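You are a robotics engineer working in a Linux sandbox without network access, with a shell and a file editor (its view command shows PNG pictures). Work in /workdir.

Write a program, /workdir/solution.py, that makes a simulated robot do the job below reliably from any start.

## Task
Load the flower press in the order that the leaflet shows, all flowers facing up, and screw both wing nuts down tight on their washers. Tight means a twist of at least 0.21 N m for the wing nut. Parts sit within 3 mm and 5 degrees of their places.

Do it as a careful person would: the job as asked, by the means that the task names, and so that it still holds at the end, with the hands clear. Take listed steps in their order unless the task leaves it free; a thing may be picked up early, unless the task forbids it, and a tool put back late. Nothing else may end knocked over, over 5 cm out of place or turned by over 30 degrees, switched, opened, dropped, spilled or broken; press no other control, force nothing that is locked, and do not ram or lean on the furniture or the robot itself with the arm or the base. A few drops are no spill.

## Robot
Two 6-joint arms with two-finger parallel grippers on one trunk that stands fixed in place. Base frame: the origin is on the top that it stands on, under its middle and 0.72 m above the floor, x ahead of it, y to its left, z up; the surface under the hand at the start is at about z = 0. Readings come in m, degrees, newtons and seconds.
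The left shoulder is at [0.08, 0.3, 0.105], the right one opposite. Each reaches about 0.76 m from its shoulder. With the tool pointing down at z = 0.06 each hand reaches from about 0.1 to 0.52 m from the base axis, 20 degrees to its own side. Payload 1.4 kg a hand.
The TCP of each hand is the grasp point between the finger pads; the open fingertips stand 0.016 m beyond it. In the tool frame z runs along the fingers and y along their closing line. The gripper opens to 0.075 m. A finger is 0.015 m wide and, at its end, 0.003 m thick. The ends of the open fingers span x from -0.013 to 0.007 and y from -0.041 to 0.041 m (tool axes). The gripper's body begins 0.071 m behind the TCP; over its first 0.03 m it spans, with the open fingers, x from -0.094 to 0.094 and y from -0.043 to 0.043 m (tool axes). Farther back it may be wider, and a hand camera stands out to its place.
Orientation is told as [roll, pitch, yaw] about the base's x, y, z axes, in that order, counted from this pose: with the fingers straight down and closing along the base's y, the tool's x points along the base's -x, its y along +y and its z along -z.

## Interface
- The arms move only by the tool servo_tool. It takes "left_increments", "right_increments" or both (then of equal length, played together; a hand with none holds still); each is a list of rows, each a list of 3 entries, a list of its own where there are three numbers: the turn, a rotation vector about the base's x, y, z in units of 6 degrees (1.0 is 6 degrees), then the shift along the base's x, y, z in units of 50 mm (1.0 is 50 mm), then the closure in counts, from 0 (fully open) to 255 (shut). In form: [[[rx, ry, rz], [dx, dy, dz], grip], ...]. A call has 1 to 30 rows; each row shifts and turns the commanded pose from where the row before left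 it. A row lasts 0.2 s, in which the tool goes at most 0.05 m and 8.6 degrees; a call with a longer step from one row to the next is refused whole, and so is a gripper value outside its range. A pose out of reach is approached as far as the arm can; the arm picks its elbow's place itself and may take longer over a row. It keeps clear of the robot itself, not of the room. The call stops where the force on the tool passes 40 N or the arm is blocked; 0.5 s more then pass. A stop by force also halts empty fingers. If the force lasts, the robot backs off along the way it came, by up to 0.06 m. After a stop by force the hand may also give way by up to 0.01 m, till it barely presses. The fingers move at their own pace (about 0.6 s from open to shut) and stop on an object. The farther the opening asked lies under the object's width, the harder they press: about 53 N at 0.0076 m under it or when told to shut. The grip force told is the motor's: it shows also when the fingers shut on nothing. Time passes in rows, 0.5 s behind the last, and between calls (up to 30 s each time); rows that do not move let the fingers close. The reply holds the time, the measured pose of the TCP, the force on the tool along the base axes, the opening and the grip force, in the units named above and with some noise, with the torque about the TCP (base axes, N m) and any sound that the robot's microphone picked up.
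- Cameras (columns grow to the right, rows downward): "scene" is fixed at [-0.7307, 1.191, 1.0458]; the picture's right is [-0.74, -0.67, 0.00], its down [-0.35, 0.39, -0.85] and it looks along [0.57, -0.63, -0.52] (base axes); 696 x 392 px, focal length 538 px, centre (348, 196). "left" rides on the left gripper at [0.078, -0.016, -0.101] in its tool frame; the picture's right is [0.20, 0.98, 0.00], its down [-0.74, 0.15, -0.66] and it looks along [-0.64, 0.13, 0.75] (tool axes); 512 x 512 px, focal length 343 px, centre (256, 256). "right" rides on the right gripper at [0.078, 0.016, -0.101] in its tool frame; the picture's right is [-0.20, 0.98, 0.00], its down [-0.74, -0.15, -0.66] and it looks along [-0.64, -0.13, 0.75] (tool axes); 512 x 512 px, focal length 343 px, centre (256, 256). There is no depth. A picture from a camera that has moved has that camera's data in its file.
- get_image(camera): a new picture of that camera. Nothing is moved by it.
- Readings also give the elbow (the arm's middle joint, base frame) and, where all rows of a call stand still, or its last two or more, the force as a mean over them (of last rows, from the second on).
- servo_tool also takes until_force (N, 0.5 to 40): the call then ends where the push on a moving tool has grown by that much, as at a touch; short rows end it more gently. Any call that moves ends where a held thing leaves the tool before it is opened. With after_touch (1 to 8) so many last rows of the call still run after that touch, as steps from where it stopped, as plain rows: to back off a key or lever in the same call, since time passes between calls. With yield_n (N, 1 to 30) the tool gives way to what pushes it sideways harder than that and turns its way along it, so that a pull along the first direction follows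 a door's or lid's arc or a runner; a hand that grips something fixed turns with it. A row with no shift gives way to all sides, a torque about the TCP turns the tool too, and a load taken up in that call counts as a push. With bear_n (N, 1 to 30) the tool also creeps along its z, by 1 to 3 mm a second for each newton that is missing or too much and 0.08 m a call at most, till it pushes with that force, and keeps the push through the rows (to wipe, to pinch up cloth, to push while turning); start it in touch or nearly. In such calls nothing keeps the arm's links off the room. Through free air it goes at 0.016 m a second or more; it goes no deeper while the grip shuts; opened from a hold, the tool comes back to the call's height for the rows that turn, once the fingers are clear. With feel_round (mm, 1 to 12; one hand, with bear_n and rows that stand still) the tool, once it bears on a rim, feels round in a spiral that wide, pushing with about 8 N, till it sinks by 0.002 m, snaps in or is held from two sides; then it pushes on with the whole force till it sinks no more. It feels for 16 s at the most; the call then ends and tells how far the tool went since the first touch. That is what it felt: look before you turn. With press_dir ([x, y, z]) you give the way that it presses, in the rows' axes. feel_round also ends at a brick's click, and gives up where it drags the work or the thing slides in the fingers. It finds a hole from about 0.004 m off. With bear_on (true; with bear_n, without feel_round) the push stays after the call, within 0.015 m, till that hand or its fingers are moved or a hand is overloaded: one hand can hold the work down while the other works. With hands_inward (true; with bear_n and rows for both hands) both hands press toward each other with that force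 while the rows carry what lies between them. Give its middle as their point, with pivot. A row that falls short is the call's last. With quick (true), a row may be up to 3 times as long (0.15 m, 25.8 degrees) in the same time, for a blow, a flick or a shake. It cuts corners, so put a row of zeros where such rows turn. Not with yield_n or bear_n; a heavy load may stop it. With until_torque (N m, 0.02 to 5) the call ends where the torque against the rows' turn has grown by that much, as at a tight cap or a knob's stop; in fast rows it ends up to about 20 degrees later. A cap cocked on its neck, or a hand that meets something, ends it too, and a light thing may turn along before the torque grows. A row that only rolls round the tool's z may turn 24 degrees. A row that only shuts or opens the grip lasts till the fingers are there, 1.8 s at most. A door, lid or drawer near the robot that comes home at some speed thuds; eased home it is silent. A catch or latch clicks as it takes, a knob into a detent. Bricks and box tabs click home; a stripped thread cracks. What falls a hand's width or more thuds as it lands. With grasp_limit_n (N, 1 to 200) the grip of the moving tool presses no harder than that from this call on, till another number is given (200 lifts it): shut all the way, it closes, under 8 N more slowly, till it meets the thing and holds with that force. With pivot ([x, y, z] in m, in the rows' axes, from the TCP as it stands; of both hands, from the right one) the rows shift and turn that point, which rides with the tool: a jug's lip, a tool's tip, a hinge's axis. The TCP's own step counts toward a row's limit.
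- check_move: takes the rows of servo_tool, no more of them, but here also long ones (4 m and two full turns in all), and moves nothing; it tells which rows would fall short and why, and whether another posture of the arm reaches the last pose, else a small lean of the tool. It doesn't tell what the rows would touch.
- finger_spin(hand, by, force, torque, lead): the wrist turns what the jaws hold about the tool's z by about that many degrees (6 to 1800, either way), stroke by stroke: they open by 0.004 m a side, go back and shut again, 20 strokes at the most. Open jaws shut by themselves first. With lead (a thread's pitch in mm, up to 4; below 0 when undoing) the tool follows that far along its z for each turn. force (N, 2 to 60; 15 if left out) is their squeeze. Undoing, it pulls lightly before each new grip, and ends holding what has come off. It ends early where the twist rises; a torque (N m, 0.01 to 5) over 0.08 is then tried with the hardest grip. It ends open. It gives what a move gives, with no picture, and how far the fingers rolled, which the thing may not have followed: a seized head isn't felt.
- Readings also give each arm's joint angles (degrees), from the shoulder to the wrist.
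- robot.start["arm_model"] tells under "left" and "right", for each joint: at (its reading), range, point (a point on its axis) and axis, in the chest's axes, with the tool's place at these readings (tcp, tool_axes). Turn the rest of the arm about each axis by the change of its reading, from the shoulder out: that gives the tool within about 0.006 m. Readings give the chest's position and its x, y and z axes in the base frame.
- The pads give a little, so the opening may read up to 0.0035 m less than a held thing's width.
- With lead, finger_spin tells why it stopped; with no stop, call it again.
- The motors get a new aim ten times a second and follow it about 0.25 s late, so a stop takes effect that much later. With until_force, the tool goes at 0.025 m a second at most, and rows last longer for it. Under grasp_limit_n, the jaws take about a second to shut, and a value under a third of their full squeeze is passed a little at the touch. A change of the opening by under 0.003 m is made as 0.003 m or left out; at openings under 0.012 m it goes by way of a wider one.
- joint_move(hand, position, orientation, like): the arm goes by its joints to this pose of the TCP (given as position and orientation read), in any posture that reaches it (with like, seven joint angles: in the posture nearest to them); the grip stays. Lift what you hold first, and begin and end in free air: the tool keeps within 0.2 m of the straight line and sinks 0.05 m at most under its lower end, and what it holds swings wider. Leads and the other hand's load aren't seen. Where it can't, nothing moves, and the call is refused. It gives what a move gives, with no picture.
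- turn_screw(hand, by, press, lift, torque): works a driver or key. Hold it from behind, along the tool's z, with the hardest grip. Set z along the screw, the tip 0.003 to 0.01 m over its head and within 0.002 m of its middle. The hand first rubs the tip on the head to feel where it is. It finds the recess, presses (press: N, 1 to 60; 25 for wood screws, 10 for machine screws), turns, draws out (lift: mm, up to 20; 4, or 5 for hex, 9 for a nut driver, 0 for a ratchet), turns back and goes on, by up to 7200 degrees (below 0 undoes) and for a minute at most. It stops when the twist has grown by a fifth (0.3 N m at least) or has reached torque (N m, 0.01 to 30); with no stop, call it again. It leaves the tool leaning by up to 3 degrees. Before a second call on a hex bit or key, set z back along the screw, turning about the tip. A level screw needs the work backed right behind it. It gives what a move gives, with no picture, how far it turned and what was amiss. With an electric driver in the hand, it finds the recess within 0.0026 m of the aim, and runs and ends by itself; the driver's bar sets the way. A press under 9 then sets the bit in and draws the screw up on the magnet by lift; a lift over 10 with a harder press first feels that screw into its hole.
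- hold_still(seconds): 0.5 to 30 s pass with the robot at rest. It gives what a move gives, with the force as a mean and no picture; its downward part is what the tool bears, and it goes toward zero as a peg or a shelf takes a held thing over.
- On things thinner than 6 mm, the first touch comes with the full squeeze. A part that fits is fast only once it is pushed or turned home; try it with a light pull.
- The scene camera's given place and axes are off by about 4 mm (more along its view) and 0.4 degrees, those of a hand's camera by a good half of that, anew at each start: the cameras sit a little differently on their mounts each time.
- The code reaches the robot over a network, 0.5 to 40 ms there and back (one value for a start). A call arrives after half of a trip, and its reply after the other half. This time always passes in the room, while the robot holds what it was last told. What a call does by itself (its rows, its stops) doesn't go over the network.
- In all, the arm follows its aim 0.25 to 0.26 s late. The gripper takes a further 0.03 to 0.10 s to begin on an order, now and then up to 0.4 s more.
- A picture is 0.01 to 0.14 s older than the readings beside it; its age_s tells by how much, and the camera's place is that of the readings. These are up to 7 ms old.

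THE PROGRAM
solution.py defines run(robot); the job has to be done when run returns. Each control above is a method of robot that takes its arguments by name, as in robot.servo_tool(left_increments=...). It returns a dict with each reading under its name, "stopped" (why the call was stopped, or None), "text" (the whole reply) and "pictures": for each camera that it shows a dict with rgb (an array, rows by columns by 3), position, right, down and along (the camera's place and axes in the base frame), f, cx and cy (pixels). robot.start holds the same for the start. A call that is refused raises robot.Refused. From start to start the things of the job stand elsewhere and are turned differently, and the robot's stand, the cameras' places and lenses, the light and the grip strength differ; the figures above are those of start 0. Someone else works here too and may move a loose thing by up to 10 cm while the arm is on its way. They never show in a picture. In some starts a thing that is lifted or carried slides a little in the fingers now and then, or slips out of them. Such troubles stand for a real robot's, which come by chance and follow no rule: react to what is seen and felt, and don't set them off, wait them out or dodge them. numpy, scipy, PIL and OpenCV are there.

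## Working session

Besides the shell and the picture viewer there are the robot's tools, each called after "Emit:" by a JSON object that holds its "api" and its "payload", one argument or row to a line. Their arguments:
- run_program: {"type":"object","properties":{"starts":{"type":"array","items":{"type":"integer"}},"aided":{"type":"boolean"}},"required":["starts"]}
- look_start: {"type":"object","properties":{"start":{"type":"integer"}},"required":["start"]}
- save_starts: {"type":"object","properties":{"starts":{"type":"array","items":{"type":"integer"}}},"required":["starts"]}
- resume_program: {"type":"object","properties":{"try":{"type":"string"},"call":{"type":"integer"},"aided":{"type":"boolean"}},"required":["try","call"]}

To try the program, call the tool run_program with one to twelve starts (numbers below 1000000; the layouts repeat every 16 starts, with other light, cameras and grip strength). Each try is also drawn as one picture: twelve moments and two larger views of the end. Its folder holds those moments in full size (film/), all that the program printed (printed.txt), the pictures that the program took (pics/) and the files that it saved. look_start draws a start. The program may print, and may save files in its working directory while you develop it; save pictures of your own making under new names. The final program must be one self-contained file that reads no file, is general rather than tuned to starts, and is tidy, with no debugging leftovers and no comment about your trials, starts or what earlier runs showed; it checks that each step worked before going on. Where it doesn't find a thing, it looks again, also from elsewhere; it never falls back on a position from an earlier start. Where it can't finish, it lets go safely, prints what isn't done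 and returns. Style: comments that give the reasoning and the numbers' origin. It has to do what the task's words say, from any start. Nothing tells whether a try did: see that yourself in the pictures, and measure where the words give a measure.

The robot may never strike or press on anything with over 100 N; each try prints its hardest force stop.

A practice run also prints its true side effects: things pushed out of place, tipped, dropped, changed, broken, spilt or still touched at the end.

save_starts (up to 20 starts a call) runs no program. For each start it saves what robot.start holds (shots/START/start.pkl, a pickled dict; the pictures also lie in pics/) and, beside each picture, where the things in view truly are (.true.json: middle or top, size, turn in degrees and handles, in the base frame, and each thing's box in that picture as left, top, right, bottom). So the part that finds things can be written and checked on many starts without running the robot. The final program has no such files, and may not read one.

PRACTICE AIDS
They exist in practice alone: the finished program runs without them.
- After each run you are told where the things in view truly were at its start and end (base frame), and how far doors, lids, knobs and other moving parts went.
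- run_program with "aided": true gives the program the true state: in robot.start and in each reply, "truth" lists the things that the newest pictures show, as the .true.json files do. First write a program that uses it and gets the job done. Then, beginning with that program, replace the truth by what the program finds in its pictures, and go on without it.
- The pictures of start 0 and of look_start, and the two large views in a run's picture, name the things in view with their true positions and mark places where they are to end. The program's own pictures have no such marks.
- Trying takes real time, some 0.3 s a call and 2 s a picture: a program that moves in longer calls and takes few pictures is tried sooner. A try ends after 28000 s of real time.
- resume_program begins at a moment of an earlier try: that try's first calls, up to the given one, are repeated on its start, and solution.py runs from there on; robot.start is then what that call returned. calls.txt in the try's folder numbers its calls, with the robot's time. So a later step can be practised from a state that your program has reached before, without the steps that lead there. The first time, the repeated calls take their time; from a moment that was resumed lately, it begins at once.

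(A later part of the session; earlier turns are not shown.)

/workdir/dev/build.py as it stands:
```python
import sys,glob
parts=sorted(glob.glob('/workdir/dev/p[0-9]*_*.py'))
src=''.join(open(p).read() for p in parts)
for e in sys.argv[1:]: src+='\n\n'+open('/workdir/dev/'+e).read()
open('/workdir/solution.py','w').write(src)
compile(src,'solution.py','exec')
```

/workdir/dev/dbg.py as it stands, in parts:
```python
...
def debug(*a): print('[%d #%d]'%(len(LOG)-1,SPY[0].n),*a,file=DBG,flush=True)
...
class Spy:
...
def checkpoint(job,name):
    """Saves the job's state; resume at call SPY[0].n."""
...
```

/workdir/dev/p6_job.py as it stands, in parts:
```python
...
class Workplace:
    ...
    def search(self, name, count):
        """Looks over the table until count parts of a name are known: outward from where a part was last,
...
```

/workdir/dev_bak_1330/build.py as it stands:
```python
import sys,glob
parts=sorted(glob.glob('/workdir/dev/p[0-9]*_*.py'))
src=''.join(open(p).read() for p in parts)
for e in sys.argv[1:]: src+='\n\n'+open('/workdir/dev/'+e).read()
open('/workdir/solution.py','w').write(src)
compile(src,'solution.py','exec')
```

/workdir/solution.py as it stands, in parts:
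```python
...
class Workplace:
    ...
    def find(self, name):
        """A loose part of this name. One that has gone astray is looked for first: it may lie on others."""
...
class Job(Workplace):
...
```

```bash
cd /workdir/dev; cat dbg.py | head -80; cat full.py; cat e25.py; cat off.py | head -80
```

```text
import pickle,sys
np.set_printoptions(linewidth=200,suppress=True,precision=2)
def show(t): return np.r_[np.degrees(t[:3]),t[3:]*1e3]
def sp(T): return show(twist_between(np.eye(4),T))
DBG=open('debug.txt','w')
def debug(*a): print('[%d #%d]'%(len(LOG)-1,SPY[0].n),*a,file=DBG,flush=True)
def debug_force(a,reply): a.reply=reply; a.force=a.to_mat[:3,:3]@reply[a.hand+'_force']
SPY=[]
class Spy:
    def __init__(s,robot): s.r=robot; s.start=robot.start; s.Refused=robot.Refused; s.f=open('replies.txt','w'); s.n=0; s.truth=None; SPY.append(s)
    def __getattr__(s,name):
        fn=getattr(s.r,name)
        def call(**k):
            r=fn(**k); s.n+=1
            if r.get('truth'): s.truth=r['truth']
            a={x:(np.round(np.sum([np.r_[np.array(w[0])*6,np.array(w[1])*50] for w in y],0),2).tolist(),len(y),y[-1][2]) if x.endswith('increments') else y for x,y in k.items()}
            other='right_' if 'left' in str(k) else 'left_'
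            s.f.write('#%d %s %s\n   stopped=%r %s\n'%(s.n,name,a,r.get('stopped'),' | '.join(l for l in r['text'].split('\n') if not l.startswith((other,'chest')) and 'elbow:' not in l) if name!='get_image' else '')); s.f.flush()
            return r
        return call
REAL_LOOK=Arm.look
LOG=[]; LOGF=open('log.pkl','wb')
def look(a,afresh=False,tag=''):
    v=REAL_LOOK(a,afresh); tag=tag or sys._getframe(1).f_code.co_name; v.fixed=v.surprise is not None; v.n=len(LOG)
    if afresh or not v.fixed or np.abs(show(v.surprise)).max()>2.5: debug('look',len(LOG),a.hand[0],tag,show(v.surprise) if v.fixed else 'UNFIXED')
    d=dict(tag=tag,hand=a.hand,rgb=cv2.imencode('.png',v.rgb.astype(np.uint8))[1],fixed=v.fixed,f=v.f,centre=v.centre,pose=v.pose,tool=v.tool,opening=a.opening,truth=getattr(a.robot,'truth',None)); pickle.dump(d,LOGF); LOGF.flush(); LOG.append(0); return v
Arm.look=look
def spy(a,target,dist,yaw,pitch,pixel=(256,110)):
    T=tool_pose((0,0,0),yaw,pitch); C=T@a.camera
    ray=unit(C[:3,:3]@np.r_[(np.array(pixel)-256)/343,1])
    return shift(np.array(target)-dist*ray-C[:3,3])@T
def things(robot,name):
    t=robot.truth; t=t['things'] if isinstance(t,dict) else t
    return [x for x in t if name in x['name'] and x['centre'][2]>-.02]
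def flat(o,depth=0):
    """objects -> plain data"""
    if isinstance(o,(Arm,)): return ('Arm',o.hand)
    return o
def checkpoint(job,name):
    """Saves the job's state; resume at call SPY[0].n."""
    import io
    class P(pickle.Pickler):
        def persistent_id(s,o):
            if isinstance(o,Spy): return 'robot'
            if isinstance(o,type) and globals().get(o.__name__) is o: return 'c:'+o.__name__
            for k in('SHEET','BOARD','NUT','WASHER','WHOLE_WASHER'):
                if o is globals()[k]: return 'c:'+k
    def plain(o):
        return o
    for a in job.arms: a.reply={k:v for k,v in a.reply.items() if k!='pictures'}; a.tip_views=[None]*len(a.tip_views)
    with open('ck_%s.pkl'%name,'wb') as f: P(f,protocol=2).dump((SPY[0].n,job))
    debug('checkpoint',name,SPY[0].n)
def restore(robot,path):
    class U(pickle.Unpickler):
        def persistent_load(s,k): return robot if k=='robot' else globals()[k[2:]]
    n,job=U(open(path,'rb')).load(); robot.n=n
    return job
REAL_PLAY=Arm.play_rows; MOVF=open('moves.pkl','wb')
def play_rows(a,aims,**o):
    before=(a.aim,a.told,a.joints)
    try: return REAL_PLAY(a,aims,**o)
    finally:
        pickle.dump(dict(n=SPY[0].n,hand=a.hand,before=before,aims=aims[-4:],count=len(aims),told=a.told,joints=a.joints,options=o,force=a.force,torque=a.torque,stopped=a.reply['stopped'],load=a.load.name if a.load else None,by=sys._getframe(2).f_code.co_name+'/'+sys._getframe(3).f_code.co_name,t=a.reply['time_s']),MOVF); MOVF.flush()
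Arm.play_rows=play_rows
def restore_any(robot,name):
    import glob
    for p in sorted(glob.glob('/workdir/runs/*/ck_%s.pkl'%name),reverse=True):
        try: job=restore(robot,p)
        except Exception as e: continue
        a=job.active
        if np.abs(np.array(a.reply[a.hand+'_position'])-robot.start[a.hand+'_position']).max()<.0004 and abs(a.reply['time_s']-robot.start['time_s'])<3:
            debug('restored',p); fresh=Job.__new__(Job)
            for k,v in dict(stray=None).items():
                if not hasattr(job,k): setattr(job,k,v)
            for a in job.arms: a.kin.limits[2,0]=np.radians(32)
            return job
    raise SystemExit('no checkpoint')
REAL_READ=Job.read_order
def read_order(job):
    job.order=REAL_READ(job); return job.order
REAL_RUN=run
def run(robot): REAL_RUN(Spy(robot))
REAL_ENTER=Job.enter_bolts; COUNT=[0]
def enter(job,seat,depth):
    COUNT[0]+=1; n=COUNT[0]
    if n in (1,4): raise Trouble('injected: does not go on') if job.main.travel(shift(0,0,.055)@seat()@inverse(job.main.load.in_hand)) is None else None
    if n in (2,5):
        way=1 if n==2 else -1
        return REAL_ENTER(job,lambda: turn(EZ,.75*way,job.bolt(-1))@seat(),depth)
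    return REAL_ENTER(job,seat,depth)
Job.enter_bolts=enter
REAL_RUN=run
def run(robot): REAL_RUN(Spy(robot))
import sys,pickle,glob,json
import numpy as np
exec(''.join(open(p).read() for p in sorted(glob.glob('/workdir/dev/p[0-9]*_*.py'))))
np.set_printoptions(linewidth=200,suppress=True,precision=2)
class Fake:
    def __init__(s,n): s.start=pickle.load(open(f'/workdir/shots/{n}/start.pkl','rb'))
def arms(n=0,mat=None):
    r=Fake(n); mat=shift(.275,.05,0) if mat is None else mat
    return Arm(r,'left',mat),Arm(r,'right',mat)
def load(run):
    f=open(glob.glob(f'/workdir/runs/{run}/log.pkl' if '_' in run else f'/workdir/runs/{run}*/log.pkl')[0],'rb'); out=[]
    try:
        while 1: out.append(pickle.load(f))
    except (EOFError,pickle.UnpicklingError): pass
    return out[0] if isinstance(out[0],list) else out
def pic(d): return d['rgb'] if d['rgb'].ndim==3 else cv2.imdecode(d['rgb'],1)
def views(run,idx=None):
    out=[]; log=load(run)
    for d in (log if idx is None else [log[k] for k in idx]):
        v=View(dict(rgb=pic(d),f=d['f'],cx=d['centre'][0]+.5,cy=d['centre'][1]+.5,right=EX,down=EY,along=EZ,position=np.zeros(3)))
        v.pose,v.tool,v.d=d['pose'],d['tool'],d; v.clear&=~grown(finger_shape(d['opening']).mask(v,v.tool),3); v.clear[385:]=False; out.append(v)
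    return out

def draw(v,items,scale=2,box=None):
    im=cv2.resize(v.rgb.astype(np.uint8)[...,::-1].copy(),None,fx=scale,fy=scale,interpolation=cv2.INTER_CUBIC)
    for shape,pose in items:
        _,px,n=shape.outline(v,pose)
        for p,m,ok in zip(px,n,v.shows(px)):
            q=(p+.5)*scale-.5; cv2.circle(im,tuple(np.round(q*16).astype(int).tolist()),12,(0,255,0) if ok else (0,0,255),-1,cv2.LINE_AA,4)
    if box is not None: x0,y0,x1,y1=(np.array(box)*scale).astype(int); im=im[max(y0,0):y1,max(x0,0):x1]
    return im
def sheet(ims,cols):
    h=max(i.shape[0] for i in ims); w=max(i.shape[1] for i in ims); rows=(len(ims)+cols-1)//cols
    S=np.zeros((rows*h,cols*w,3),np.uint8)
    for k,im in enumerate(ims): S[k//cols*h:k//cols*h+im.shape[0],k%cols*w:k%cols*w+im.shape[1]]=im
    cv2.imwrite('/tmp/s.png',S)
def show(t): return np.r_[np.degrees(t[:3]),t[3:]*1e3]
def sp(T): return show(twist_between(np.eye(4),T))
def debug(*a): print('     ',*a)
def loadall(p):
    f=open(p,'rb'); out=[]
    try:
        while 1: out.append(pickle.load(f))
    except (EOFError,pickle.UnpicklingError): pass
    return out
def scatter(pts,xr,yr,size=(250,220)):
    im=np.full((size[1],size[0],3),255,np.uint8); f=lambda x,y:(int((x-xr[0])/(xr[1]-xr[0])*size[0]),int((yr[1]-y)/(yr[1]-yr[0])*size[1]))
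    cv2.line(im,f(xr[0],0),f(xr[1],0),(180,)*3); cv2.line(im,f(0,yr[0]),f(0,yr[1]),(180,)*3)
    for y in(-.5,.5): cv2.line(im,f(xr[0],y),f(xr[1],y),(230,)*3)
    for x,y,c in pts: cv2.circle(im,f(x,y),2,cv2.cvtColor(np.uint8([[[c*47%180,255,200]]]),cv2.COLOR_HSV2BGR)[0,0].tolist(),-1)
    cv2.rectangle(im,(0,0),(size[0]-1,size[1]-1),(0,0,0)); return im
def job_from(path,robot=None):
    class U(pickle.Unpickler):
        def persistent_load(s,k): return robot if k=='robot' else globals()[k[2:]]
        def find_class(s,m,n): return globals()[n] if n in globals() and m not in('numpy','builtins') and not m.startswith('numpy') else super().find_class(m,n)
    return U(open(path,'rb')).load()[1]
def mk(d):
    v=View(dict(rgb=pic(d),f=d['f'],cx=d['centre'][0]+.5,cy=d['centre'][1]+.5,right=EX,down=EY,along=EZ,position=np.zeros(3)))
    v.pose,v.tool,v.d=d['pose'],d['tool'],d; v.clear&=~grown(finger_shape(d['opening']).mask(v,v.tool),3); v.clear[385:]=False; return v
```

```bash
cd /workdir; python3 - <<'E'
import glob,re,numpy as np,collections
rows=[]
for f in sorted(glob.glob('runs/*/debug.txt')):
    if int(f.split('/')[1][:3])<30: continue
    L=open(f).read().split('\n'); cur=None
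    for l in L:
        m=re.search(r'\] grip (\w+) (.*?) True (-?\d+)',l)
        if m: name=m.group(2); pitch=int(m.group(3))
        m=re.search(r'\] closed ([\d.]+) ([\d.]+)',l)
        if m: sq=float(m.group(2))
        m=re.search(r'\] gripped \[.*?\] [\d.]+ \[(.*?)\]',l)
        if m and name not in('washer','wing nut'):
            v=np.array(m.group(1).split(),float)
            from scipy.spatial.transform import Rotation as R
            Rm=R.from_rotvec(np.radians(v[:3])).as_matrix(); t=v[3:]
            tip=Rm.T@(np.array([0,0,14.])-t)
            cur=dict(f=f.split('/')[1],name=name,pitch=pitch,x=tip[0],sq=sq,slips=[],ent=0); rows.append(cur)
        m=re.search(r'\] track .*slip \[(.*?)\]',l)
        if m and cur: cur['slips'].append(float(m.group(1).split()[1]))
        if '] entered' in l and cur: cur['ent']+=1
        if 'DONE' in l or 'RECOVER' in l: cur=None
c=collections.defaultdict(list)
for r in rows:
    kind='blotter' if 'blotter' in r['name'] else r['name']
    c[kind,int(round(r['x']/9)*9),r['pitch']].append(r)
for k in sorted(c):
    s=[r['slips'][0] for r in c[k] if r['slips']]
    print(k,len(c[k]),'first slip med %.2f p10 %.2f p90 %.2f'%tuple(np.percentile(s,[50,10,90])) if s else '', 'sq',np.percentile([r['sq'] for r in c[k]],[0,50,100]))
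for r in rows:
    if abs(r['x'])>26: print(r['f'],r['name'],round(r['x']),r['pitch'],r['sq'],r['slips'])
E
```

```text
('blotter', -36, 28) 8 first slip med 0.03 p10 -0.63 p90 2.41 sq [3.2 5.3 7. ]
('blotter', -18, 15) 13 first slip med 0.02 p10 -0.02 p90 0.09 sq [3.9 4.8 7. ]
('blotter', -18, 28) 3 first slip med -0.01 p10 -0.17 p90 0.04 sq [5.3 6.4 7.5]
('lid', -18, 15) 80 first slip med 0.11 p10 -0.01 p90 0.54 sq [20.6 24.3 58.1]
('lid', -18, 28) 4 first slip med 0.18 p10 0.08 p90 2.03 sq [21.3  22.05 22.9 ]
('lid', -9, 15) 5 first slip med 0.06 p10 0.02 p90 0.08 sq [21.  23.2 52.1]
('lid', -9, 28) 3 first slip med 0.08 p10 -0.02 p90 1.44 sq [21.8 22.  23.1]
('pad', -36, 15) 4 first slip med 0.07 p10 0.07 p90 0.09 sq [ 6.8  8.9 11. ]
('pad', -18, 15) 212 first slip med 0.04 p10 -0.01 p90 0.21 sq [ 4.9  6.8 11.9]
('pad', -18, 28) 1 first slip med 0.06 p10 0.06 p90 0.06 sq [11.8 11.8 11.8]
('pad', -9, 15) 1 first slip med 2.28 p10 2.28 p90 2.28 sq [7.4 7.4 7.4]
('pink', -36, 28) 12 first slip med -0.11 p10 -0.38 p90 0.01 sq [5.   5.65 6.7 ]
('pink', -18, 15) 10 first slip med -0.02 p10 -0.05 p90 0.22 sq [3.7  6.15 7.2 ]
('pink', -18, 28) 28 first slip med 0.01 p10 -0.04 p90 0.07 sq [4.6 5.6 7.5]
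('pink', -9, 28) 1 first slip med -0.12 p10 -0.12 p90 -0.12 sq [6.5 6.5 6.5]
('purple', -36, 15) 2 first slip med 0.01 p10 0.00 p90 0.03 sq [3.8  5.15 6.5 ]
('purple', -36, 28) 9 first slip med -0.02 p10 -0.19 p90 0.03 sq [4.4 4.8 5.7]
('purple', -18, 15) 54 first slip med 0.02 p10 -0.01 p90 0.06 sq [4.3 5.4 8.6]
('purple', 18, 15) 1 first slip med -0.05 p10 -0.05 p90 -0.05 sq [5.5 5.5 5.5]
('yellow', -36, 28) 4 first slip med -0.02 p10 -0.02 p90 0.06 sq [3.7 4.8 5.8]
('yellow', -18, 15) 67 first slip med 0.08 p10 0.00 p90 0.15 sq [3.  4.5 7.9]
('yellow', -18, 28) 22 first slip med -0.01 p10 -0.07 p90 0.04 sq [4.5  5.45 7.6 ]
031_start113 pink -35 28 5.9 [-0.2, -1.36, 0.04]
032_start113 pink -35 28 6.7 [-0.01, -0.18]
033_start121 pink -32 28 5.8 [-0.44, -0.08]
033_start125 pink -34 28 5.2 [0.01, 0.34]
033_start135 pink -35 28 5.6 [1.89, -0.78]
036_start137 pink -33 28 5.8 [-0.02, 0.04]
036_start138 yellow -34 28 5.8 [-0.02, -0.01]
036_start145 pink -34 28 5.0 [-0.11, -0.18]
036_start151 pink -33 28 5.6 [-0.02, -0.84]
041_start162 purple -34 28 5.5 [0.03, -0.13, 0.11]
041_start163 purple -34 28 5.5 [-0.41]
041_start165 pad -34 15 6.8 [0.07, 0.02]
041_start165 yellow -33 28 4.9 [-0.02, -0.01]
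041_start165 purple -33 28 4.8 [-0.05, -0.14]
041_start172 purple -35 28 5.7 [-0.02, 0.08]
041_start173 pink -33 28 5.1 [-0.38, 0.02]
041_start173 purple -34 28 4.4 [0.0]
041_start174 pad -33 15 7.4 [0.1, -0.02]
046_start176 pad -35 15 11.0 []
046_start176 yellow -34 28 4.7 []
046_start176 purple -33 28 4.7 []
046_start177 pad -34 15 10.4 [0.07, -0.01]
046_start177 pink -33 28 5.5 [-0.3, -0.04]
046_start177 purple -33 28 4.4 []
046_start177 purple -35 15 6.5 [0.03]
046_start182 yellow -33 28 3.7 [0.08, -1.63, -0.09]
046_start182 purple -33 28 4.8 [-0.02, 0.26]
046_start183 pink -34 28 6.4 [-0.38, -0.31]
046_start183 purple -34 28 4.8 [0.04]
046_start185 pink -34 28 5.7 []
046_start185 purple -35 15 3.8 [0.0]
050_start209 purple blotter -33 28 3.2 [0.01, -0.38]
053_start215 pink blotter -34 28 6.0 [0.06, 0.98]
053_start218 yellow blotter -33 28 4.9 [3.56, 0.39, 0.49, 0.02, 0.16, 0.58, -0.09, 0.18, 0.46]
054_start172 purple blotter -36 28 7.0 [0.03, -0.31, 0.12, 0.18, 0.05, 0.05, 0.14, 0.18, -0.0, -1.45, -0.02, 0.23, 0.03, -0.52, -0.08, 0.01, -0.7, -0.08]
054_start218 purple blotter -32 28 6.5 [-0.77, 0.25, -0.8, 0.29, -0.6, 0.01, -0.7, 0.4, -0.49, -0.03, -0.38, 0.18, -0.36, -0.24, -0.2, 0.15, -0.04, 0.08, -0.08]
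060_start215 pink blotter -34 28 4.5 [-0.54, -0.42]
061_start218 yellow blotter -39 28 5.3 [1.64, -0.49]
061_start218 purple blotter -34 28 5.3 []
```

```bash
cd /workdir; python3 - <<'E'
import glob,re,collections
for f in sorted(glob.glob('runs/*/debug.txt')):
    if int(f.split('/')[1][:3])>=34: continue
    out=[]; name=''
    for l in open(f):
        m=re.search(r'grip (\w+) (.*?) (True|False|-?\d)',l)
        if m: name=m.group(2)
        m=re.search(r'closed ([\d.]+) ([\d.]+)',l)
        if m and any(k in name for k in('pink','purple','yellow','blotter')): out.append(float(m.group(2)))
    if out: print(f.split('/')[1],max(out),end='; ')
E
echo; for r in 003 005 007 009 011 013 015 017 019 021; do f=$(ls runs/${r}_*/solution.py 2>/dev/null | head -1); [ -n "$f" ] && echo $f $(grep -o -h -E "grasp_limit_n=[A-Za-z0-9_.]+" $f | sort | uniq | tr '\n' ' ') $(grep -h -i -E "buckl" $f | head -2 | cut -c1-160); done; ls /workdir; cat NOTES* notes* 2>/dev/null | head -50
```

```text
031_start112 5.5; 031_start113 6.5; 031_start114 5.9; 031_start116 6.5; 031_start117 6.4; 032_start112 6.8; 032_start113 6.7; 032_start114 7.7; 032_start115 6.5; 032_start117 7.2; 032_start118 7.1; 032_start120 7.0; 033_start121 5.8; 033_start122 5.2; 033_start123 6.3; 033_start124 6.3; 033_start125 6.4; 033_start126 6.5; 033_start127 9.0; 033_start128 5.2; 033_start130 7.9; 033_start135 5.6; 
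runs/003_start2/solution.py
runs/005_start8/solution.py
runs/007_start3/solution.py
runs/009_start8/solution.py
runs/011_start8/solution.py grasp_limit_n=8
runs/013_start14/solution.py
runs/015_start14/solution.py grasp_limit_n=st.force
runs/017_start10/solution.py grasp_limit_n=part.squeeze # The gentlest grips that keep them from turning in the fingers; far too little to buckle a sheet.
runs/019_start8/solution.py grasp_limit_n=part.squeeze # The gentlest grips that keep them from turning in the fingers; far too little to buckle a sheet.
runs/021_start8/solution.py grasp_limit_n=20 grasp_limit_n=part.squeeze # The gentlest grips that keep them from turning in the fingers; far too little to buckle a sheet.
dev
dev_bak_0315
dev_bak_0520
dev_bak_0830
dev_bak_1130
dev_bak_1330
dev_bak_1729
dev_bak_1940
dev_bak_2110
dev_bak_2200
dev_bak_2310
final_v1.py
final_v2.py
final_v3.py
final_v4.py
pics
runs
shots
solution.py
start0
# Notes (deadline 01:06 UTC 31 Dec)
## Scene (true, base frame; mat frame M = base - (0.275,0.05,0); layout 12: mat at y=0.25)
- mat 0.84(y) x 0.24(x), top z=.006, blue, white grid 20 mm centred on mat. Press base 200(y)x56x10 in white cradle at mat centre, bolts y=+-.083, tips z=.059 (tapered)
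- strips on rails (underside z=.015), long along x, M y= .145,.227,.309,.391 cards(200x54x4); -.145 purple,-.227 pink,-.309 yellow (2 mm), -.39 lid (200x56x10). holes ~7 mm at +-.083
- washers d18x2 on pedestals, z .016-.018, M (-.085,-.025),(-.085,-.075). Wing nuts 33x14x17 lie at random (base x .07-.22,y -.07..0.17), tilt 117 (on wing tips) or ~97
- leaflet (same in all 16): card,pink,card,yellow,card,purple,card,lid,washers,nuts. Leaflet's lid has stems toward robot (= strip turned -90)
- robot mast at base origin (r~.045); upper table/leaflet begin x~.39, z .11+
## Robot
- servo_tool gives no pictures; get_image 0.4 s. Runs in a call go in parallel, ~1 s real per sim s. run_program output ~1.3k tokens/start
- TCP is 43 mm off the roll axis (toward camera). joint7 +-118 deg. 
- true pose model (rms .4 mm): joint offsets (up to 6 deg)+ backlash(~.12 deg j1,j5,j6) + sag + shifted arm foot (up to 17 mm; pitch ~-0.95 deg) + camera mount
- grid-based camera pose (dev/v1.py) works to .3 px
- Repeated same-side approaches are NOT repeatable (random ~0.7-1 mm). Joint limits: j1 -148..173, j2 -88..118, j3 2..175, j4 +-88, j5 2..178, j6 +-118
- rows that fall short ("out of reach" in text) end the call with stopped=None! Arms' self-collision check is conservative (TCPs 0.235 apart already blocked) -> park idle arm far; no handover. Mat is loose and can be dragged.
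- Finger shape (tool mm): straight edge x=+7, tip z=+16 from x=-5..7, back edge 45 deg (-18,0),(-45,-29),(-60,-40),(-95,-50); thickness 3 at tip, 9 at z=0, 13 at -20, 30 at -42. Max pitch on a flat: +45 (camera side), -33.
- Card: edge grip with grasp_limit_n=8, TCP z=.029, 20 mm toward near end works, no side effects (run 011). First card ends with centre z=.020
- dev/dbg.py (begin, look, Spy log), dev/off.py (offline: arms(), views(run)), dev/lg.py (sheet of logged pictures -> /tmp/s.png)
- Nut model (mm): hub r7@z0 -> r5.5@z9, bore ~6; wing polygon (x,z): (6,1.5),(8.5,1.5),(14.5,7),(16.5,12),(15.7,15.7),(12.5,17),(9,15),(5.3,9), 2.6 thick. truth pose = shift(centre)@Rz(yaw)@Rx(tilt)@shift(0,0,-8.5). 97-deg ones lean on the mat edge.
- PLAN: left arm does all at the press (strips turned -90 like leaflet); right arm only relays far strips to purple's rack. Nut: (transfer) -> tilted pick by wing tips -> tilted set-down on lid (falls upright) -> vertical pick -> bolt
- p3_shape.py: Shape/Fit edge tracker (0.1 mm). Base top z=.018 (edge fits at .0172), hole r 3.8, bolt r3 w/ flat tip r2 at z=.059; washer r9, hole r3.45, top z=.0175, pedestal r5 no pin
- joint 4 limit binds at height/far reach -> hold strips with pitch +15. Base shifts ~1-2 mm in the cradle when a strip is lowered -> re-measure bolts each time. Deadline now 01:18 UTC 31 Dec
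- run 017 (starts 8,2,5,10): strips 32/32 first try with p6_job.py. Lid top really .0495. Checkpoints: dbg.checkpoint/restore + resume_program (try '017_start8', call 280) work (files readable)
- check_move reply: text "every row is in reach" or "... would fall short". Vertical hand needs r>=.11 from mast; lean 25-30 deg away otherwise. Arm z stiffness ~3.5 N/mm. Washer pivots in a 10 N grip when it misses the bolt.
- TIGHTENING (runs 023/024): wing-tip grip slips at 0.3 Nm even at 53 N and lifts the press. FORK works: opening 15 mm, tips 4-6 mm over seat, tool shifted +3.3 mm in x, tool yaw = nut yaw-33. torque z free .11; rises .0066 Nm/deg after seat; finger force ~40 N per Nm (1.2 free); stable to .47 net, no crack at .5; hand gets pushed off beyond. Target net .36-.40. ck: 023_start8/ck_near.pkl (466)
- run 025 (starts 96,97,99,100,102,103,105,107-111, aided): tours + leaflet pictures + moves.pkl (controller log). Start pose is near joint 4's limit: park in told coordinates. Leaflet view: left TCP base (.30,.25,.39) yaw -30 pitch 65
```

```bash
cd /workdir/dev; python3 build.py dbg.py full.py; ls -la ../solution.py; cat chaos.py | head -40
```

```text
-rw-r--r-- 1 agent agent 144287 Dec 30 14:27 ../solution.py
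import random
RNG=random.Random()
CHANCE={'pad':.2,'pink blotter':.35,'yellow blotter':.35,'purple blotter':.35,'lid':.3,'washer':.4,'wing nut':.25}
REAL_PICK=Workplace.pick
def pick(job,arm,grip):
    arm.doom=RNG.randrange(0,4) if RNG.random()<CHANCE[grip.part.name] else None
    REAL_PICK(job,arm,grip)
Workplace.pick=pick
PLAY2=Arm.play_rows
def play_rows3(a,aims,**o):
    if a.load and getattr(a,'doom',None) is not None and len(aims)>=4 and apart(a.aim,aims[-1])>.015:
        a.doom-=1
        if a.doom<0:
            a.doom=None
            k=RNG.randrange(0,len(aims)-2); g=a.grip; wide=int(np.clip(255*(1-(a.opening+.012)/MAX_OPENING),0,255))
            aims=aims[:k+4]; count=[0]; real=a.row
            def row(before,aim):
                r=real(before,aim); r[2]=wide if count[0]>=k else g; count[0]+=1; return r
            a.row=row
            try: PLAY2(a,aims+[aims[-1]]*2)
            finally: del a.row
            debug('CHAOS drop',a.load.name,sp(a.pose@a.load.in_hand)); print('CHAOS',a.load.name,np.round((a.pose@a.load.in_hand)[:3,3]*1e3))
            return 'chaos'
    return PLAY2(a,aims,**o)
Arm.play_rows=play_rows3
```

```bash
cd /workdir; cat runs/062_start233/printed.txt; ls runs/062_start233/film; ls runs/062_start233/pics | grep png | tr '\n' ' '
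```

```text
Trying again: no lid is to be found.
Trying again: no lid is to be found.
Trying again: the wing nut lies with no room for the fingers.
Trying again: the wing nut does not show where it was believed to be.
The press is loaded as the leaflet shows, and both wing nuts are tight.
00_0s.png
01_55s.png
02_128s.png
03_200s.png
04_310s.png
05_474s.png
06_731s.png
07_905s.png
08_1112s.png
09_1370s.png
10_1778s.png
11_2169s.png
000_left.png 000_right.png 000_scene.png 005_right.png 008_right.png 012_right.png 015_right.png 019_right.png 023_right.png 026_right.png 030_right.png 035_left.png 039_left.png 042_left.png 046_left.png 049_left.png 053_left.png 056_left.png 059_left.png 063_left.png 069_left.png 072_left.png 078_left.png 083_left.png 086_left.png 090_left.png 094_left.png 1007_right.png 100_left.png 1011_right.png 1018_right.png 1022_right.png 1029_right.png 1033_right.png 1040_right.png 1045_right.png 104_left.png 1053_right.png 1057_right.png 1063_right.png 1067_right.png 108_left.png 1094_left.png 1098_left.png 1103_left.png 1117_left.png 1119_left.png 112_left.png 1133_left.png 1137_left.png 1140_left.png 1142_left.png 1146_left.png 1150_left.png 1153_left.png 1158_left.png 1160_left.png 1173_left.png 1177_left.png 117_left.png 1181_left.png 1185_left.png 1189_left.png 1192_left.png 1196_left.png 1201_left.png 1206_left.png 1210_left.png 1214_left.png 1218_left.png 1223_right.png 1229_right.png 1233_right.png 1237_left.png 1240_left.png 1244_right.png 1247_right.png 1252_left.png 1257_left.png 125_left.png 1261_left.png 1266_right.png 1271_right.png 1275_right.png 1280_left.png 1284_left.png 1289_right.png 1294_right.png 1298_right.png 1303_left.png 1307_left.png 130_left.png 1312_right.png 1316_right.png 1321_left.png 1326_left.png 1330_left.png 1335_right.png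 1341_right.png 1345_right.png 1349_left.png 1352_left.png 1357_left.png 1359_left.png 1362_left.png 1376_left.png 1379_left.png 137_left.png 1382_left.png 1385_left.png 1388_left.png 1390_left.png 1393_left.png 1395_left.png 1406_left.png 140_left.png 1410_left.png 1417_left.png 1421_left.png 1428_left.png 1432_left.png 1441_left.png 1445_left.png 1453_left.png 1457_left.png 145_left.png 1465_left.png 1469_left.png 1475_left.png 1479_left.png 1486_left.png 1491_left.png 1500_left.png 1504_left.png 1512_left.png 1516_left.png 151_left.png 1524_left.png 1528_left.png 1535_left.png 1539_left.png 1568_left.png 1572_left.png 1592_right.png 1596_right.png 159_left.png 163_left.png 165_left.png 167_left.png 172_left.png 180_left.png 187_left.png 195_left.png 201_left.png 203_left.png 207_left.png 218_right.png 221_right.png 223_right.png 228_right.png 239_left.png 241_left.png 243_left.png 247_left.png 256_left.png 262_left.png 267_left.png 270_left.png 272_left.png 276_left.png 283_left.png 289_left.png 293_left.png 296_left.png 298_left.png 303_left.png 314_left.png 321_left.png 325_left.png 332_left.png 334_left.png 336_left.png 341_left.png 347_left.png 353_left.png 356_left.png 360_left.png 363_left.png 367_right.png 372_right.png 376_right.png 379_right.png 384_left.png 388_right.png 392_right.png 398_left.png 403_right.png 409_left.png 413_right.png 417_left.png 421_right.png 426_left.png 433_right.png 439_left.png 445_right.png 451_left.png 455_right.png 459_left.png 464_right.png 469_left.png 474_right.png 477_left.png 479_left.png 482_left.png 486_left.png 489_left.png 493_right.png 497_right.png 501_right.png 505_right.png 509_left.png 513_right.png 517_right.png 523_left.png 528_right.png 533_left.png 537_right.png 541_left.png 546_right.png 551_left.png 557_right.png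 563_left.png 570_right.png 575_left.png 579_right.png 583_left.png 587_right.png 593_left.png 598_right.png 601_left.png 603_left.png 606_left.png 609_left.png 612_left.png 617_right.png 621_right.png 625_right.png 628_right.png 632_left.png 636_right.png 641_right.png 646_left.png 651_right.png 656_left.png 660_right.png 664_left.png 669_right.png 674_left.png 680_right.png 686_left.png 692_right.png 697_left.png 702_right.png 707_right.png 711_right.png 713_right.png 715_right.png 719_right.png 728_left.png 735_left.png 737_left.png 741_left.png 746_left.png 748_left.png 753_left.png 757_left.png 762_left.png 764_left.png 766_left.png 770_left.png 773_left.png 778_left.png 783_right.png 786_right.png 788_right.png 792_right.png 796_right.png 802_right.png 804_right.png 808_right.png 813_right.png 826_right.png 828_right.png 831_right.png 843_left.png 846_left.png 855_left.png 860_right.png 864_left.png 867_left.png 870_left.png 879_left.png 883_left.png 886_left.png 900_left.png 903_left.png 906_left.png 910_right.png 913_right.png 915_right.png 918_right.png 920_right.png 933_right.png 937_right.png 945_right.png 949_right.png 958_right.png 962_right.png 970_right.png 975_right.png 984_right.png 988_right.png 995_right.png 999_right.png 
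```

View /workdir/runs/062_start233/film.png

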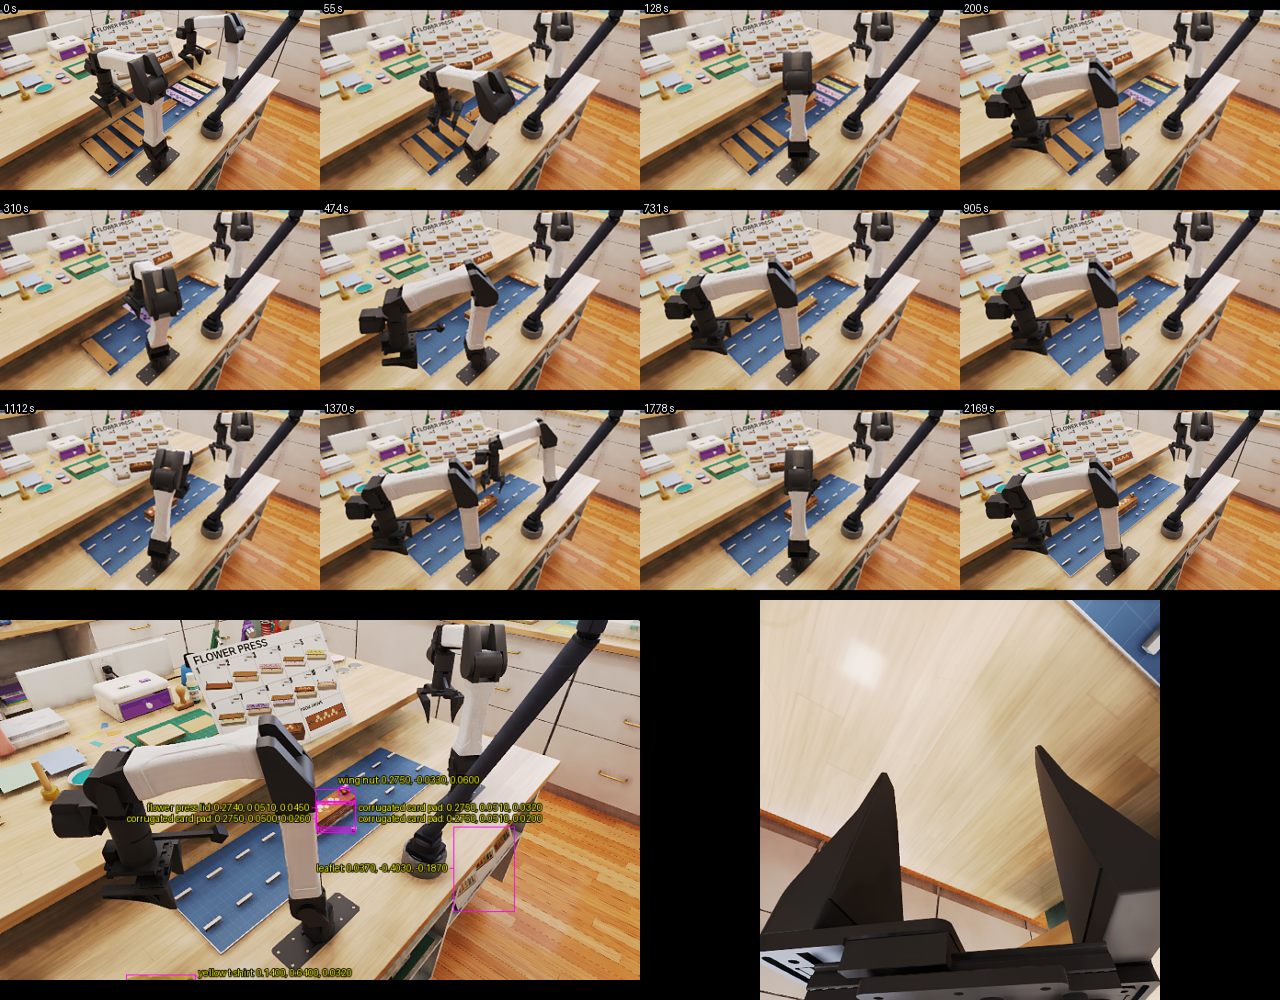

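```bash
cd /workdir/dev; cat > e26.py <<'E'
REAL_LAYER=Job.add_layer; NL=[0]
def layer(job,name):
    checkpoint(job,'L%d'%NL[0]); NL[0]+=1
    if name=='lid':
        job.hint=np.zeros(3)
        try: job.find('lid')
        except Trouble as t: print(t)
        raise SystemExit
    REAL_LAYER(job,name)
Job.add_layer=layer
REAL_RUN=run
def run(robot):
    try: REAL_RUN(Spy(robot))
    except SystemExit: pass
E
python3 build.py dbg.py e26.py; python3 -c "import ast;ast.parse(open('../solution.py').read())"; cat p5s_find.py
```

```text
# ---------------------------------------------------------------------------
# Finding the parts anywhere in a picture
# ---------------------------------------------------------------------------

class TopView:
    """What a picture shows of a level plane, seen from straight above. Rows go along x."""

    def __init__(self, view, height, cell, reach=0.36):
        self.cell = cell
        middle = view.on_plane([256, 170], height)[:2]
        middle = view.eye[:2] + (middle - view.eye[:2]) / max(1, np.linalg.norm(middle - view.eye[:2]) / 0.15)
        steps = np.arange(-reach, reach, cell)
        self.spots = np.stack(np.broadcast_arrays(middle[0] + steps[:, None], middle[1] + steps, height), -1)
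        pixels = view.project(self.spots)
        self.seen = view.shows(pixels) & (np.linalg.norm(self.spots - view.eye, axis=-1) < 0.42)
        rows, cols = (np.flatnonzero(self.seen.any(axis)) for axis in (1, 0))
        box = np.s_[rows.min(initial=len(steps) - 2):rows.max(initial=1) + 1,
                    cols.min(initial=len(steps) - 2):cols.max(initial=1) + 1]
        self.spots, self.seen = self.spots[box], self.seen[box]
        self.level = np.log(np.nan_to_num(sample(view.smooth, pixels[box])) + 20)
        self.slopes = np.stack([cv2.Sobel(self.level, -1, *order) / 8 for order in ((0, 1), (1, 0))], -1)

    def edges(self, normal):
        """From 0 to 1: how clearly there is an edge across this direction."""
        across = np.linalg.norm(self.slopes @ normal, axis=-1)
        along = np.linalg.norm(self.slopes @ [-normal[1], normal[0]], axis=-1)
        excess = np.maximum(across - 2 * along, 0)
        return (excess / (excess + 0.06) * grown(self.seen, -1)).astype(np.float32)

    def mean(self, values, points):
        """For each cell, the mean of values at these offsets from it; less where few of them are seen."""
        cells = np.round(np.asarray(points)[:, :2] / self.cell).astype(int)
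        size = np.abs(cells).max()
        kernel = np.zeros((2 * size + 1,) * 2, np.float32)
        np.add.at(kernel, tuple((cells + size).T), 1)
        total, count = (cv2.filter2D(layer.astype(np.float32), -1, kernel, borderType=cv2.BORDER_CONSTANT)
                        for layer in (values, self.seen))
        return np.maximum(total, 0) / (count + 0.2 * len(cells))

    def peaks(self, score, least, apart):
        """The cells of the best scores, best first."""
        top = cv2.dilate(score, np.ones((2 * int(apart / self.cell) + 1,) * 2, np.uint8))
        return sorted(zip(*np.nonzero((score >= top) & (score > least))), key=lambda cell: -score[cell])


# The print on the blotters and the lid, in cells of 2 mm: three bunches, each of a large blossom and two small ones.
PRINTED = np.stack(np.broadcast_arrays(np.arange(-68, 69, 2)[:, None], np.arange(-22, 23, 2), 0), -1) * MM
BLOSSOMS = np.any([np.linalg.norm(PRINTED / MM - [bunch + x, y, 0], axis=-1) < radius for bunch in (-44.5, 0, 44.5)
                   for x, y, radius in ((0, 11.5, 8.3), (-12.7, 0, 6), (12.7, 0, 6))], 0)


def face_of(view, pose, points=PRINTED):
    """The logarithms of the colours at these points of a strip's face, and which of them show."""
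    pixels = view.project(carry(pose, points))
    return np.moveaxis(np.log(np.nan_to_num(sample(view.smooth, pixels)) + 5), 2, 0), view.shows(pixels)


def detail(layers, shown, cells):
    """What is left of each layer at the points shown once its mean over some cells is taken off.
    In such fine detail, the light's colour and the hand's soft shadows drop out."""
    weight, *totals = (cv2.GaussianBlur(np.float32(layer * shown), (0, 0), cells, borderType=cv2.BORDER_CONSTANT)
                       for layer in (1, *layers))
    return (layers - np.array(totals) / (weight + 1e-6))[:, shown]


def same_face(one, other, pose):
    """Whether two pictures show the same face at pose, judged between the bolts. Its grain or print then
    correlates by 0.9 or more, even under glare; with a new layer on it, by less than 0.3."""
    faces = [face_of(view, pose, PRINTED[13:-13]) for view in (one, other)]
    first, second = (unit(detail(levels, faces[0][1] & faces[1][1], 2).ravel()) for levels, _ in faces)
    return first @ second > 0.55


def print_on(view, pose):
    """Which strip lies at pose, or None if none clearly does, and its pose with the blossoms toward +y."""
    levels, shown = face_of(view, pose)
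    if shown.mean() < 0.25:
        return None, pose
    seen = detail(levels, shown, 3)
    likeness = unit(detail(np.array([BLOSSOMS, BLOSSOMS[::-1, ::-1]]), shown, 3)) @ -seen.T / np.linalg.norm(seen)
    way = np.linalg.norm(likeness, axis=1).argmax()
    if np.linalg.norm(likeness[way]) > 0.28:   # this correlation stays under 0.2 on a pad, and is 0.4 to 0.8 on a print
        name = max(BLOTTERS, key=lambda name: BLOTTERS[name] @ likeness[way])
        return "lid" if likeness[way].sum() < 0 else name, pose @ turn(EZ, 180 * way)
    # A pad is smooth: it has up to 0.047 of this, a print that is out of place 0.1.
    return "pad" if np.percentile(np.linalg.norm(detail(levels, shown, 1.5), axis=0), 90) < 0.063 else None, pose


def levels_on(view, pose, points):
    """The logarithms of the colours at those points of a part that are in view."""
    pixels = view.project(carry(pose, points))
    return np.log(sample(view.smooth, pixels[view.shows(pixels)]) + 20)


def holes_show(view, pose):
    """Whether a strip's holes are in view where they belong. Its long edges alone would fit anywhere along it."""
    holes = [[levels_on(view, pose, ring(radius * MM, 0, x, count)) for radius, count in ((1.5, 6), (7, 12))]
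             for x in (-HOLE_SPAN, HOLE_SPAN)]
    return min(((np.median(around, 0) - np.median(inside, 0)).max() for inside, around in holes
                if len(inside) + len(around) > 15), default=0) > 0.25


def even_margin(view, pose):
    """Whether a strip has one tint all along its edges, as it does unless something covers it."""
    margin = levels_on(view, pose, [[x, y, 0] for x in np.arange(-0.095, 0.096, 0.01) for y in (-0.024, 0.024)])
    tints = margin - margin.mean(1, keepdims=True)
    return len(margin) > 14 and np.percentile(np.linalg.norm(tints - np.median(tints, 0), axis=1), 80) < 0.22


def is_strip(name, view, fit):
    """Whether a fit is of the strip of this name. A hard shadow may mar a pad's face; then its outline must be good."""
    seen = print_on(view, fit.pose)[0]
    return holes_show(view, fit.pose) and (seen == name or seen is None and name == "pad" and fit.support > 0.55)


def find_strips(view, relief, height):
    """The strips in a picture: rectangles of their size with at least one end in view."""
    top = TopView(view, height, 2 * MM)
    sides = [[[x, y, 0] for x in np.arange(-0.095, 0.096, 0.005)] for y in (-0.0275, 0.0275)]
    ends = [[x, y, 0] for x in (-0.1, 0.1) for y in np.arange(-0.024, 0.025, 0.003)]
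    widen = np.ones((3, 3), np.uint8)   # the strip may lie 10 mm above or below the plane
    score, yaws = np.zeros(top.seen.shape, np.float32), np.zeros(top.seen.shape)
    for yaw in range(-90, 90, 3):
        way = turn(EZ, yaw)
        along, across = (cv2.dilate(top.edges(way[:2, axis]), widen) for axis in (0, 1))
        joint = np.cbrt(np.prod([top.mean(edges, carry(way, points))
                                 for points, edges in ((sides[0], across), (sides[1], across), (ends, along))], 0))
        yaws[joint > score], score = yaw, np.maximum(score, joint)
    found = []
    for cell in top.peaks(score, 0.4, 0.02)[:8]:
        guess = shift(top.spots[cell]) @ turn(EZ, yaws[cell])
        if any(strip.is_at(guess) for strip in found):
            continue
        rough = Fit(SHEET, guess, [view], (3, 3, 3, 4 * MM, 4 * MM, 8 * MM), (10, 8, 6, 4, 2.5, 1.5))
        name, pose = print_on(view, rough.pose)
        if name:
            strip = Strip(name)
            # From afar its height shows poorly: most likely it lies level on what is under it.
            fit = Fit(strip.shape, pose, [view], strip.spread, strip.reaches)
            level = strip.resting(shift(pose[:3, 3]) @ turn(EZ, heading(pose[:3, 0])), relief)
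            level[:3, 3] = view.on_plane(view.project(pose[:3, 3]), level[2, 3])
            level = Fit(strip.shape, level, [view], (0.2, 0.2, 3, 4 * MM, 4 * MM, 0.2 * MM), strip.reaches)
            fit = level if level.support > fit.support - 0.08 else fit
            afloat = fit.pose[2, 3] - strip.resting(fit.pose, relief)[2, 3] > 0.012
            if fit.support > 0.45 and not afloat and holes_show(view, fit.pose) and even_margin(view, fit.pose):
                found.append(strip.seen(fit, view))
    return found


def find_washers(view, relief, height):
    """The washers in a picture: round edges of their size, with a grey face and a hole in the middle."""
    top = TopView(view, height, MM, 0.3)
    edges = {angle: cv2.dilate(top.edges(turn(EZ, angle)[:2, 0]), np.ones((2, 2), np.uint8))
             for angle in range(0, 180, 15)}
    # Lying lower or higher than the plane, it looks smaller or larger in it.
    score = np.max([np.mean([top.mean(edge, carry(turn(EZ, angle), [[radius, 0, 0], [-radius, 0, 0]]))
                             for angle, edge in edges.items()], 0) for radius in (8 * MM, 9 * MM, 10.5 * MM)], 0)
    found = []
    for cell in top.peaks(score, 0.3, 0.01)[:8]:
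        washer, pixel = Washer(), view.project(top.spots[cell])
        guess = shift(relief.met(view, pixel, washer.thickness))
        fit = Fit(washer.shape, guess, [view], washer.spread, washer.reaches)
        pixels = view.project(carry(fit.pose, ring(6.2 * MM, 0)))
        face = np.median(np.log(sample(view.smooth, pixels) + 20), 0)
        if fit.support > 0.5 and view.shows(pixels).all() and np.ptp(face) < 0.4:
            found.append(washer.seen(fit, view))
    return found


class Brass(TopView):
    """Where a picture shows brass, from 0 to 1. The nuts are the only small things that are yellower than
    what surrounds them. The lid's white blossoms are first painted over, or its wood would count as yellow."""

    def __init__(self, view, height):
        super().__init__(view, height, MM, 0.3)
        _, green, blue = np.moveaxis(self.level, 2, 0)
        disc = cv2.getStructuringElement(cv2.MORPH_ELLIPSE, (23, 23))
        yellow = np.float32(green - 1.25 * blue)
        ground = cv2.morphologyEx(np.where(self.seen, yellow, -9), cv2.MORPH_CLOSE, disc)
        ground = cv2.morphologyEx(np.where(self.seen, ground, 9), cv2.MORPH_OPEN, disc)
        self.amount = np.clip((yellow - ground - 0.15) / 0.2, 0, 1) * self.seen * (green - blue > 0.15)
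        self.view, self.height = view, height

    def around(self, spot):
        """The 71 by 71 cells about a spot."""
        row, col = (spot[:2] - self.spots[0, 0, :2]) / self.cell
        return cv2.getRectSubPix(self.amount, (71, 71), (col, row))

    def silhouette(self, pose, spot, size):
        """The cells about a spot that a nut at this pose would cover."""
        out = np.zeros((size, size), np.float32)
        for loop in NUT.hulls(self.view, pose):
            cells = (self.view.on_plane(self.view.project(loop), self.height) - spot)[:, 1::-1] / self.cell
            cv2.fillConvexPoly(out, np.round(cells + size // 2).astype(np.int32), 1)
        return out

    def share(self, pose):
        """How much of a nut's silhouette is brass."""
        spot = self.view.on_plane(self.view.project(carry(pose, HUB_HEIGHT * EZ)), self.height)
        return np.average(self.around(spot), weights=self.silhouette(pose, spot, 71) + 1e-9)


def find_nuts(view, relief, height, views=None, around=None):
    """The wing nuts in a picture, or those around one spot, each fitted to all of views."""
    brass = Brass(view, height)
    score = cv2.GaussianBlur(brass.amount, (0, 0), 7)
    if around is not None:
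        score *= np.linalg.norm(brass.spots - around, axis=-1) < 0.025
    found = []
    for cell in brass.peaks(score, 0.18, 0.012)[:6]:
        nut, spot = Nut(), brass.spots[cell]
        middle, near, matches = relief.met(view, view.project(spot), 7 * MM), brass.around(spot), []
        for tilt in (0,) + Nut.TILTS:
            for yaw in range(0, 360 if tilt else 180, 15):
                pose = nut.resting(shift(middle) @ turn(EZ, yaw) @ turn(EX, tilt) @ shift(0, 0, -HUB_HEIGHT), relief)
                shadow = brass.silhouette(pose, spot, 49)
                overlap = 2 * cv2.matchTemplate(near, shadow, cv2.TM_CCORR) / (shadow.sum() + near.sum())
                step = np.array(np.unravel_index(overlap.argmax(), overlap.shape)) - len(overlap) // 2
                scale = (view.eye[2] - middle[2]) / (view.eye[2] - height)
                matches.append((overlap.max(), shift(step * MM * scale, 0) @ pose))
        matches.sort(key=lambda match: -match[0])
        if matches[0][0] > (0.5 if around is None else 0.3):
            fit = best_fit(NUT, [pose for _, pose in matches[:8 if around is None else 20]], views or [view],
                           nut.ROUGH, nut.reaches)
            # Where edges are many, a wrong fit can have up to 0.47 of support, but at most half of it is brass.
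            share, distance = brass.share(fit.pose), np.linalg.norm(fit.pose[:3, 3] - view.eye)
            if fit.support > (0.36 if around is None else 0.3) and share > 0.4 and distance < 0.38:
                nut.sure = fit.support * share > 0.27
                found.append(nut.seen(fit, view))
    return found
```

Emit:
{"api": "run_program", "payload": {
  "starts": [233,235]
}}

```text
start 233: the program ran to its end; ended at 512 s after 401 calls; force stops 0; side effects: none; picture: runs/063_start233/film.png
truly, at the start (base frame, m): corrugated card pad middle [0.275, 0.195, 0.017], turned 0.0 degrees; flower blotter middle [0.275, -0.177, 0.016], turned 0.0 degrees; corrugated card pad middle [0.275, 0.277, 0.017], turned 0.0 degrees; flower blotter middle [0.275, -0.259, 0.016], turned 0.0 degrees; corrugated card pad middle [0.275, 0.359, 0.017], turned 0.0 degrees; flower blotter middle [0.275, -0.095, 0.016], turned 0.0 degrees; corrugated card pad middle [0.275, 0.441, 0.017], turned 0.0 degrees; flower press lid middle [0.275, -0.34, 0.02], turned 0.0 degrees; washer middle [0.19, 0.025, 0.017], turned -90.0 degrees; washer middle [0.19, -0.025, 0.017], turned -90.0 degrees; wing nut middle [0.123, 0.17, 0.005], turned -117.0 degrees; wing nut middle [0.116, -0.067, 0.005], turned -61.0 degrees; flower press base middle [0.275, 0.05, 0.033], turned -90.0 degrees; project board middle [0.275, 0.05, 0.008], turned -90.0 degrees; leaflet middle [0.526, -0.034, 0.273], turned -94.0 degrees; filled resin mould middle [0.7, 0.33, 0.146], turned 90.0 degrees
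truly, at the end (base frame, m): corrugated card pad middle [0.276, 0.05, 0.02], turned -90.0 degrees; corrugated card pad middle [0.276, 0.051, 0.026], turned -90.0 degrees; corrugated card pad middle [0.276, 0.05, 0.032], turned -90.0 degrees; corrugated card pad middle [0.275, 0.05, 0.038], turned -90.0 degrees; flower press lid middle [0.275, -0.34, 0.02], turned 0.0 degrees; washer middle [0.19, 0.025, 0.017], turned -90.0 degrees; washer middle [0.19, -0.025, 0.017], turned -90.0 degrees; wing nut middle [0.123, 0.17, 0.005], turned -117.0 degrees; wing nut middle [0.116, -0.067, 0.005], turned -61.0 degrees; yellow t-shirt middle [0.14, 0.64, 0.032], its own corners (two of the hem, then the upper outer ends) [[0.144, 0.561, 0.001], [0.141, 0.633, 0.001], [0.244, 0.679, 0.001], [0.065, 0.579, 0.001]], the middle of its top edge [0.165, 0.734, 0.002], 21% lying open; leaflet middle [0.037, -0.403, -0.187], turned -90.0 degrees
no lid is to be found

start 235: the program ran to its end; ended at 407 s after 349 calls; force stops 0; side effects: none; picture: runs/063_start235/film.png
truly, at the start (base frame, m): corrugated card pad middle [0.275, 0.195, 0.017], turned 0.0 degrees; flower blotter middle [0.275, -0.177, 0.016], turned 0.0 degrees; corrugated card pad middle [0.275, 0.277, 0.017], turned 0.0 degrees; flower blotter middle [0.275, -0.259, 0.016], turned 0.0 degrees; corrugated card pad middle [0.275, 0.359, 0.017], turned 0.0 degrees; flower blotter middle [0.275, -0.095, 0.016], turned 0.0 degrees; corrugated card pad middle [0.275, 0.441, 0.017], turned 0.0 degrees; flower press lid middle [0.275, -0.34, 0.02], turned 0.0 degrees; wing nut middle [0.08, 0.09, 0.005], turned 66.0 degrees; wing nut middle [0.109, -0.058, 0.005], turned 147.0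 degrees; flower press base middle [0.275, 0.05, 0.033], turned -90.0 degrees; project board middle [0.275, 0.05, 0.008], turned -90.0 degrees; leaflet middle [0.522, -0.033, 0.273], turned -87.0 degrees; project board middle [0.085, 0.338, -0.156], turned -90.0 degrees; filled resin mould middle [0.7, 0.33, 0.146], turned 90.0 degrees; yellow t-shirt middle [0.14, 0.64, 0.032], its own corners (two of the hem, then the upper outer ends) [[0.144, 0.561, 0.001], [0.141, 0.633, 0.001], [0.244, 0.679, 0.001], [0.065, 0.579, 0.001]], the middle of its top edge [0.165, 0.734, 0.002], 21% lying open
truly, at the end (base frame, m): corrugated card pad middle [0.276, 0.049, 0.02], turned -90.0 degrees; corrugated card pad middle [0.275, 0.05, 0.026], turned -90.0 degrees; flower blotter middle [0.275, 0.049, 0.029], turned -89.0 degrees; corrugated card pad middle [0.276, 0.051, 0.032], turned -90.0 degrees; flower blotter middle [0.276, 0.051, 0.035], turned -90.0 degrees; corrugated card pad middle [0.274, 0.051, 0.038], turned -90.0 degrees; flower press lid middle [0.275, -0.34, 0.02], turned 0.0 degrees; washer middle [0.19, 0.025, 0.017], turned -90.0 degrees; washer middle [0.19, -0.025, 0.017], turned -90.0 degrees; wing nut middle [0.08, 0.09, 0.005], turned 66.0 degrees; wing nut middle [0.109, -0.058, 0.005], turned 147.0 degrees; flower press base middle [0.275, 0.05, 0.033], turned -90.0 degrees; project board middle [0.275, 0.05, 0.008], turned -90.0 degrees; leaflet middle [0.522, -0.033, 0.273], turned -87.0 degrees; project board middle [0.085, 0.338, -0.156], turned -90.0 degrees; leaflet middle [0.037, -0.403, -0.187], turned -90.0 degrees
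Trying again: the yellow blotter has slipped out of the left hand.
```

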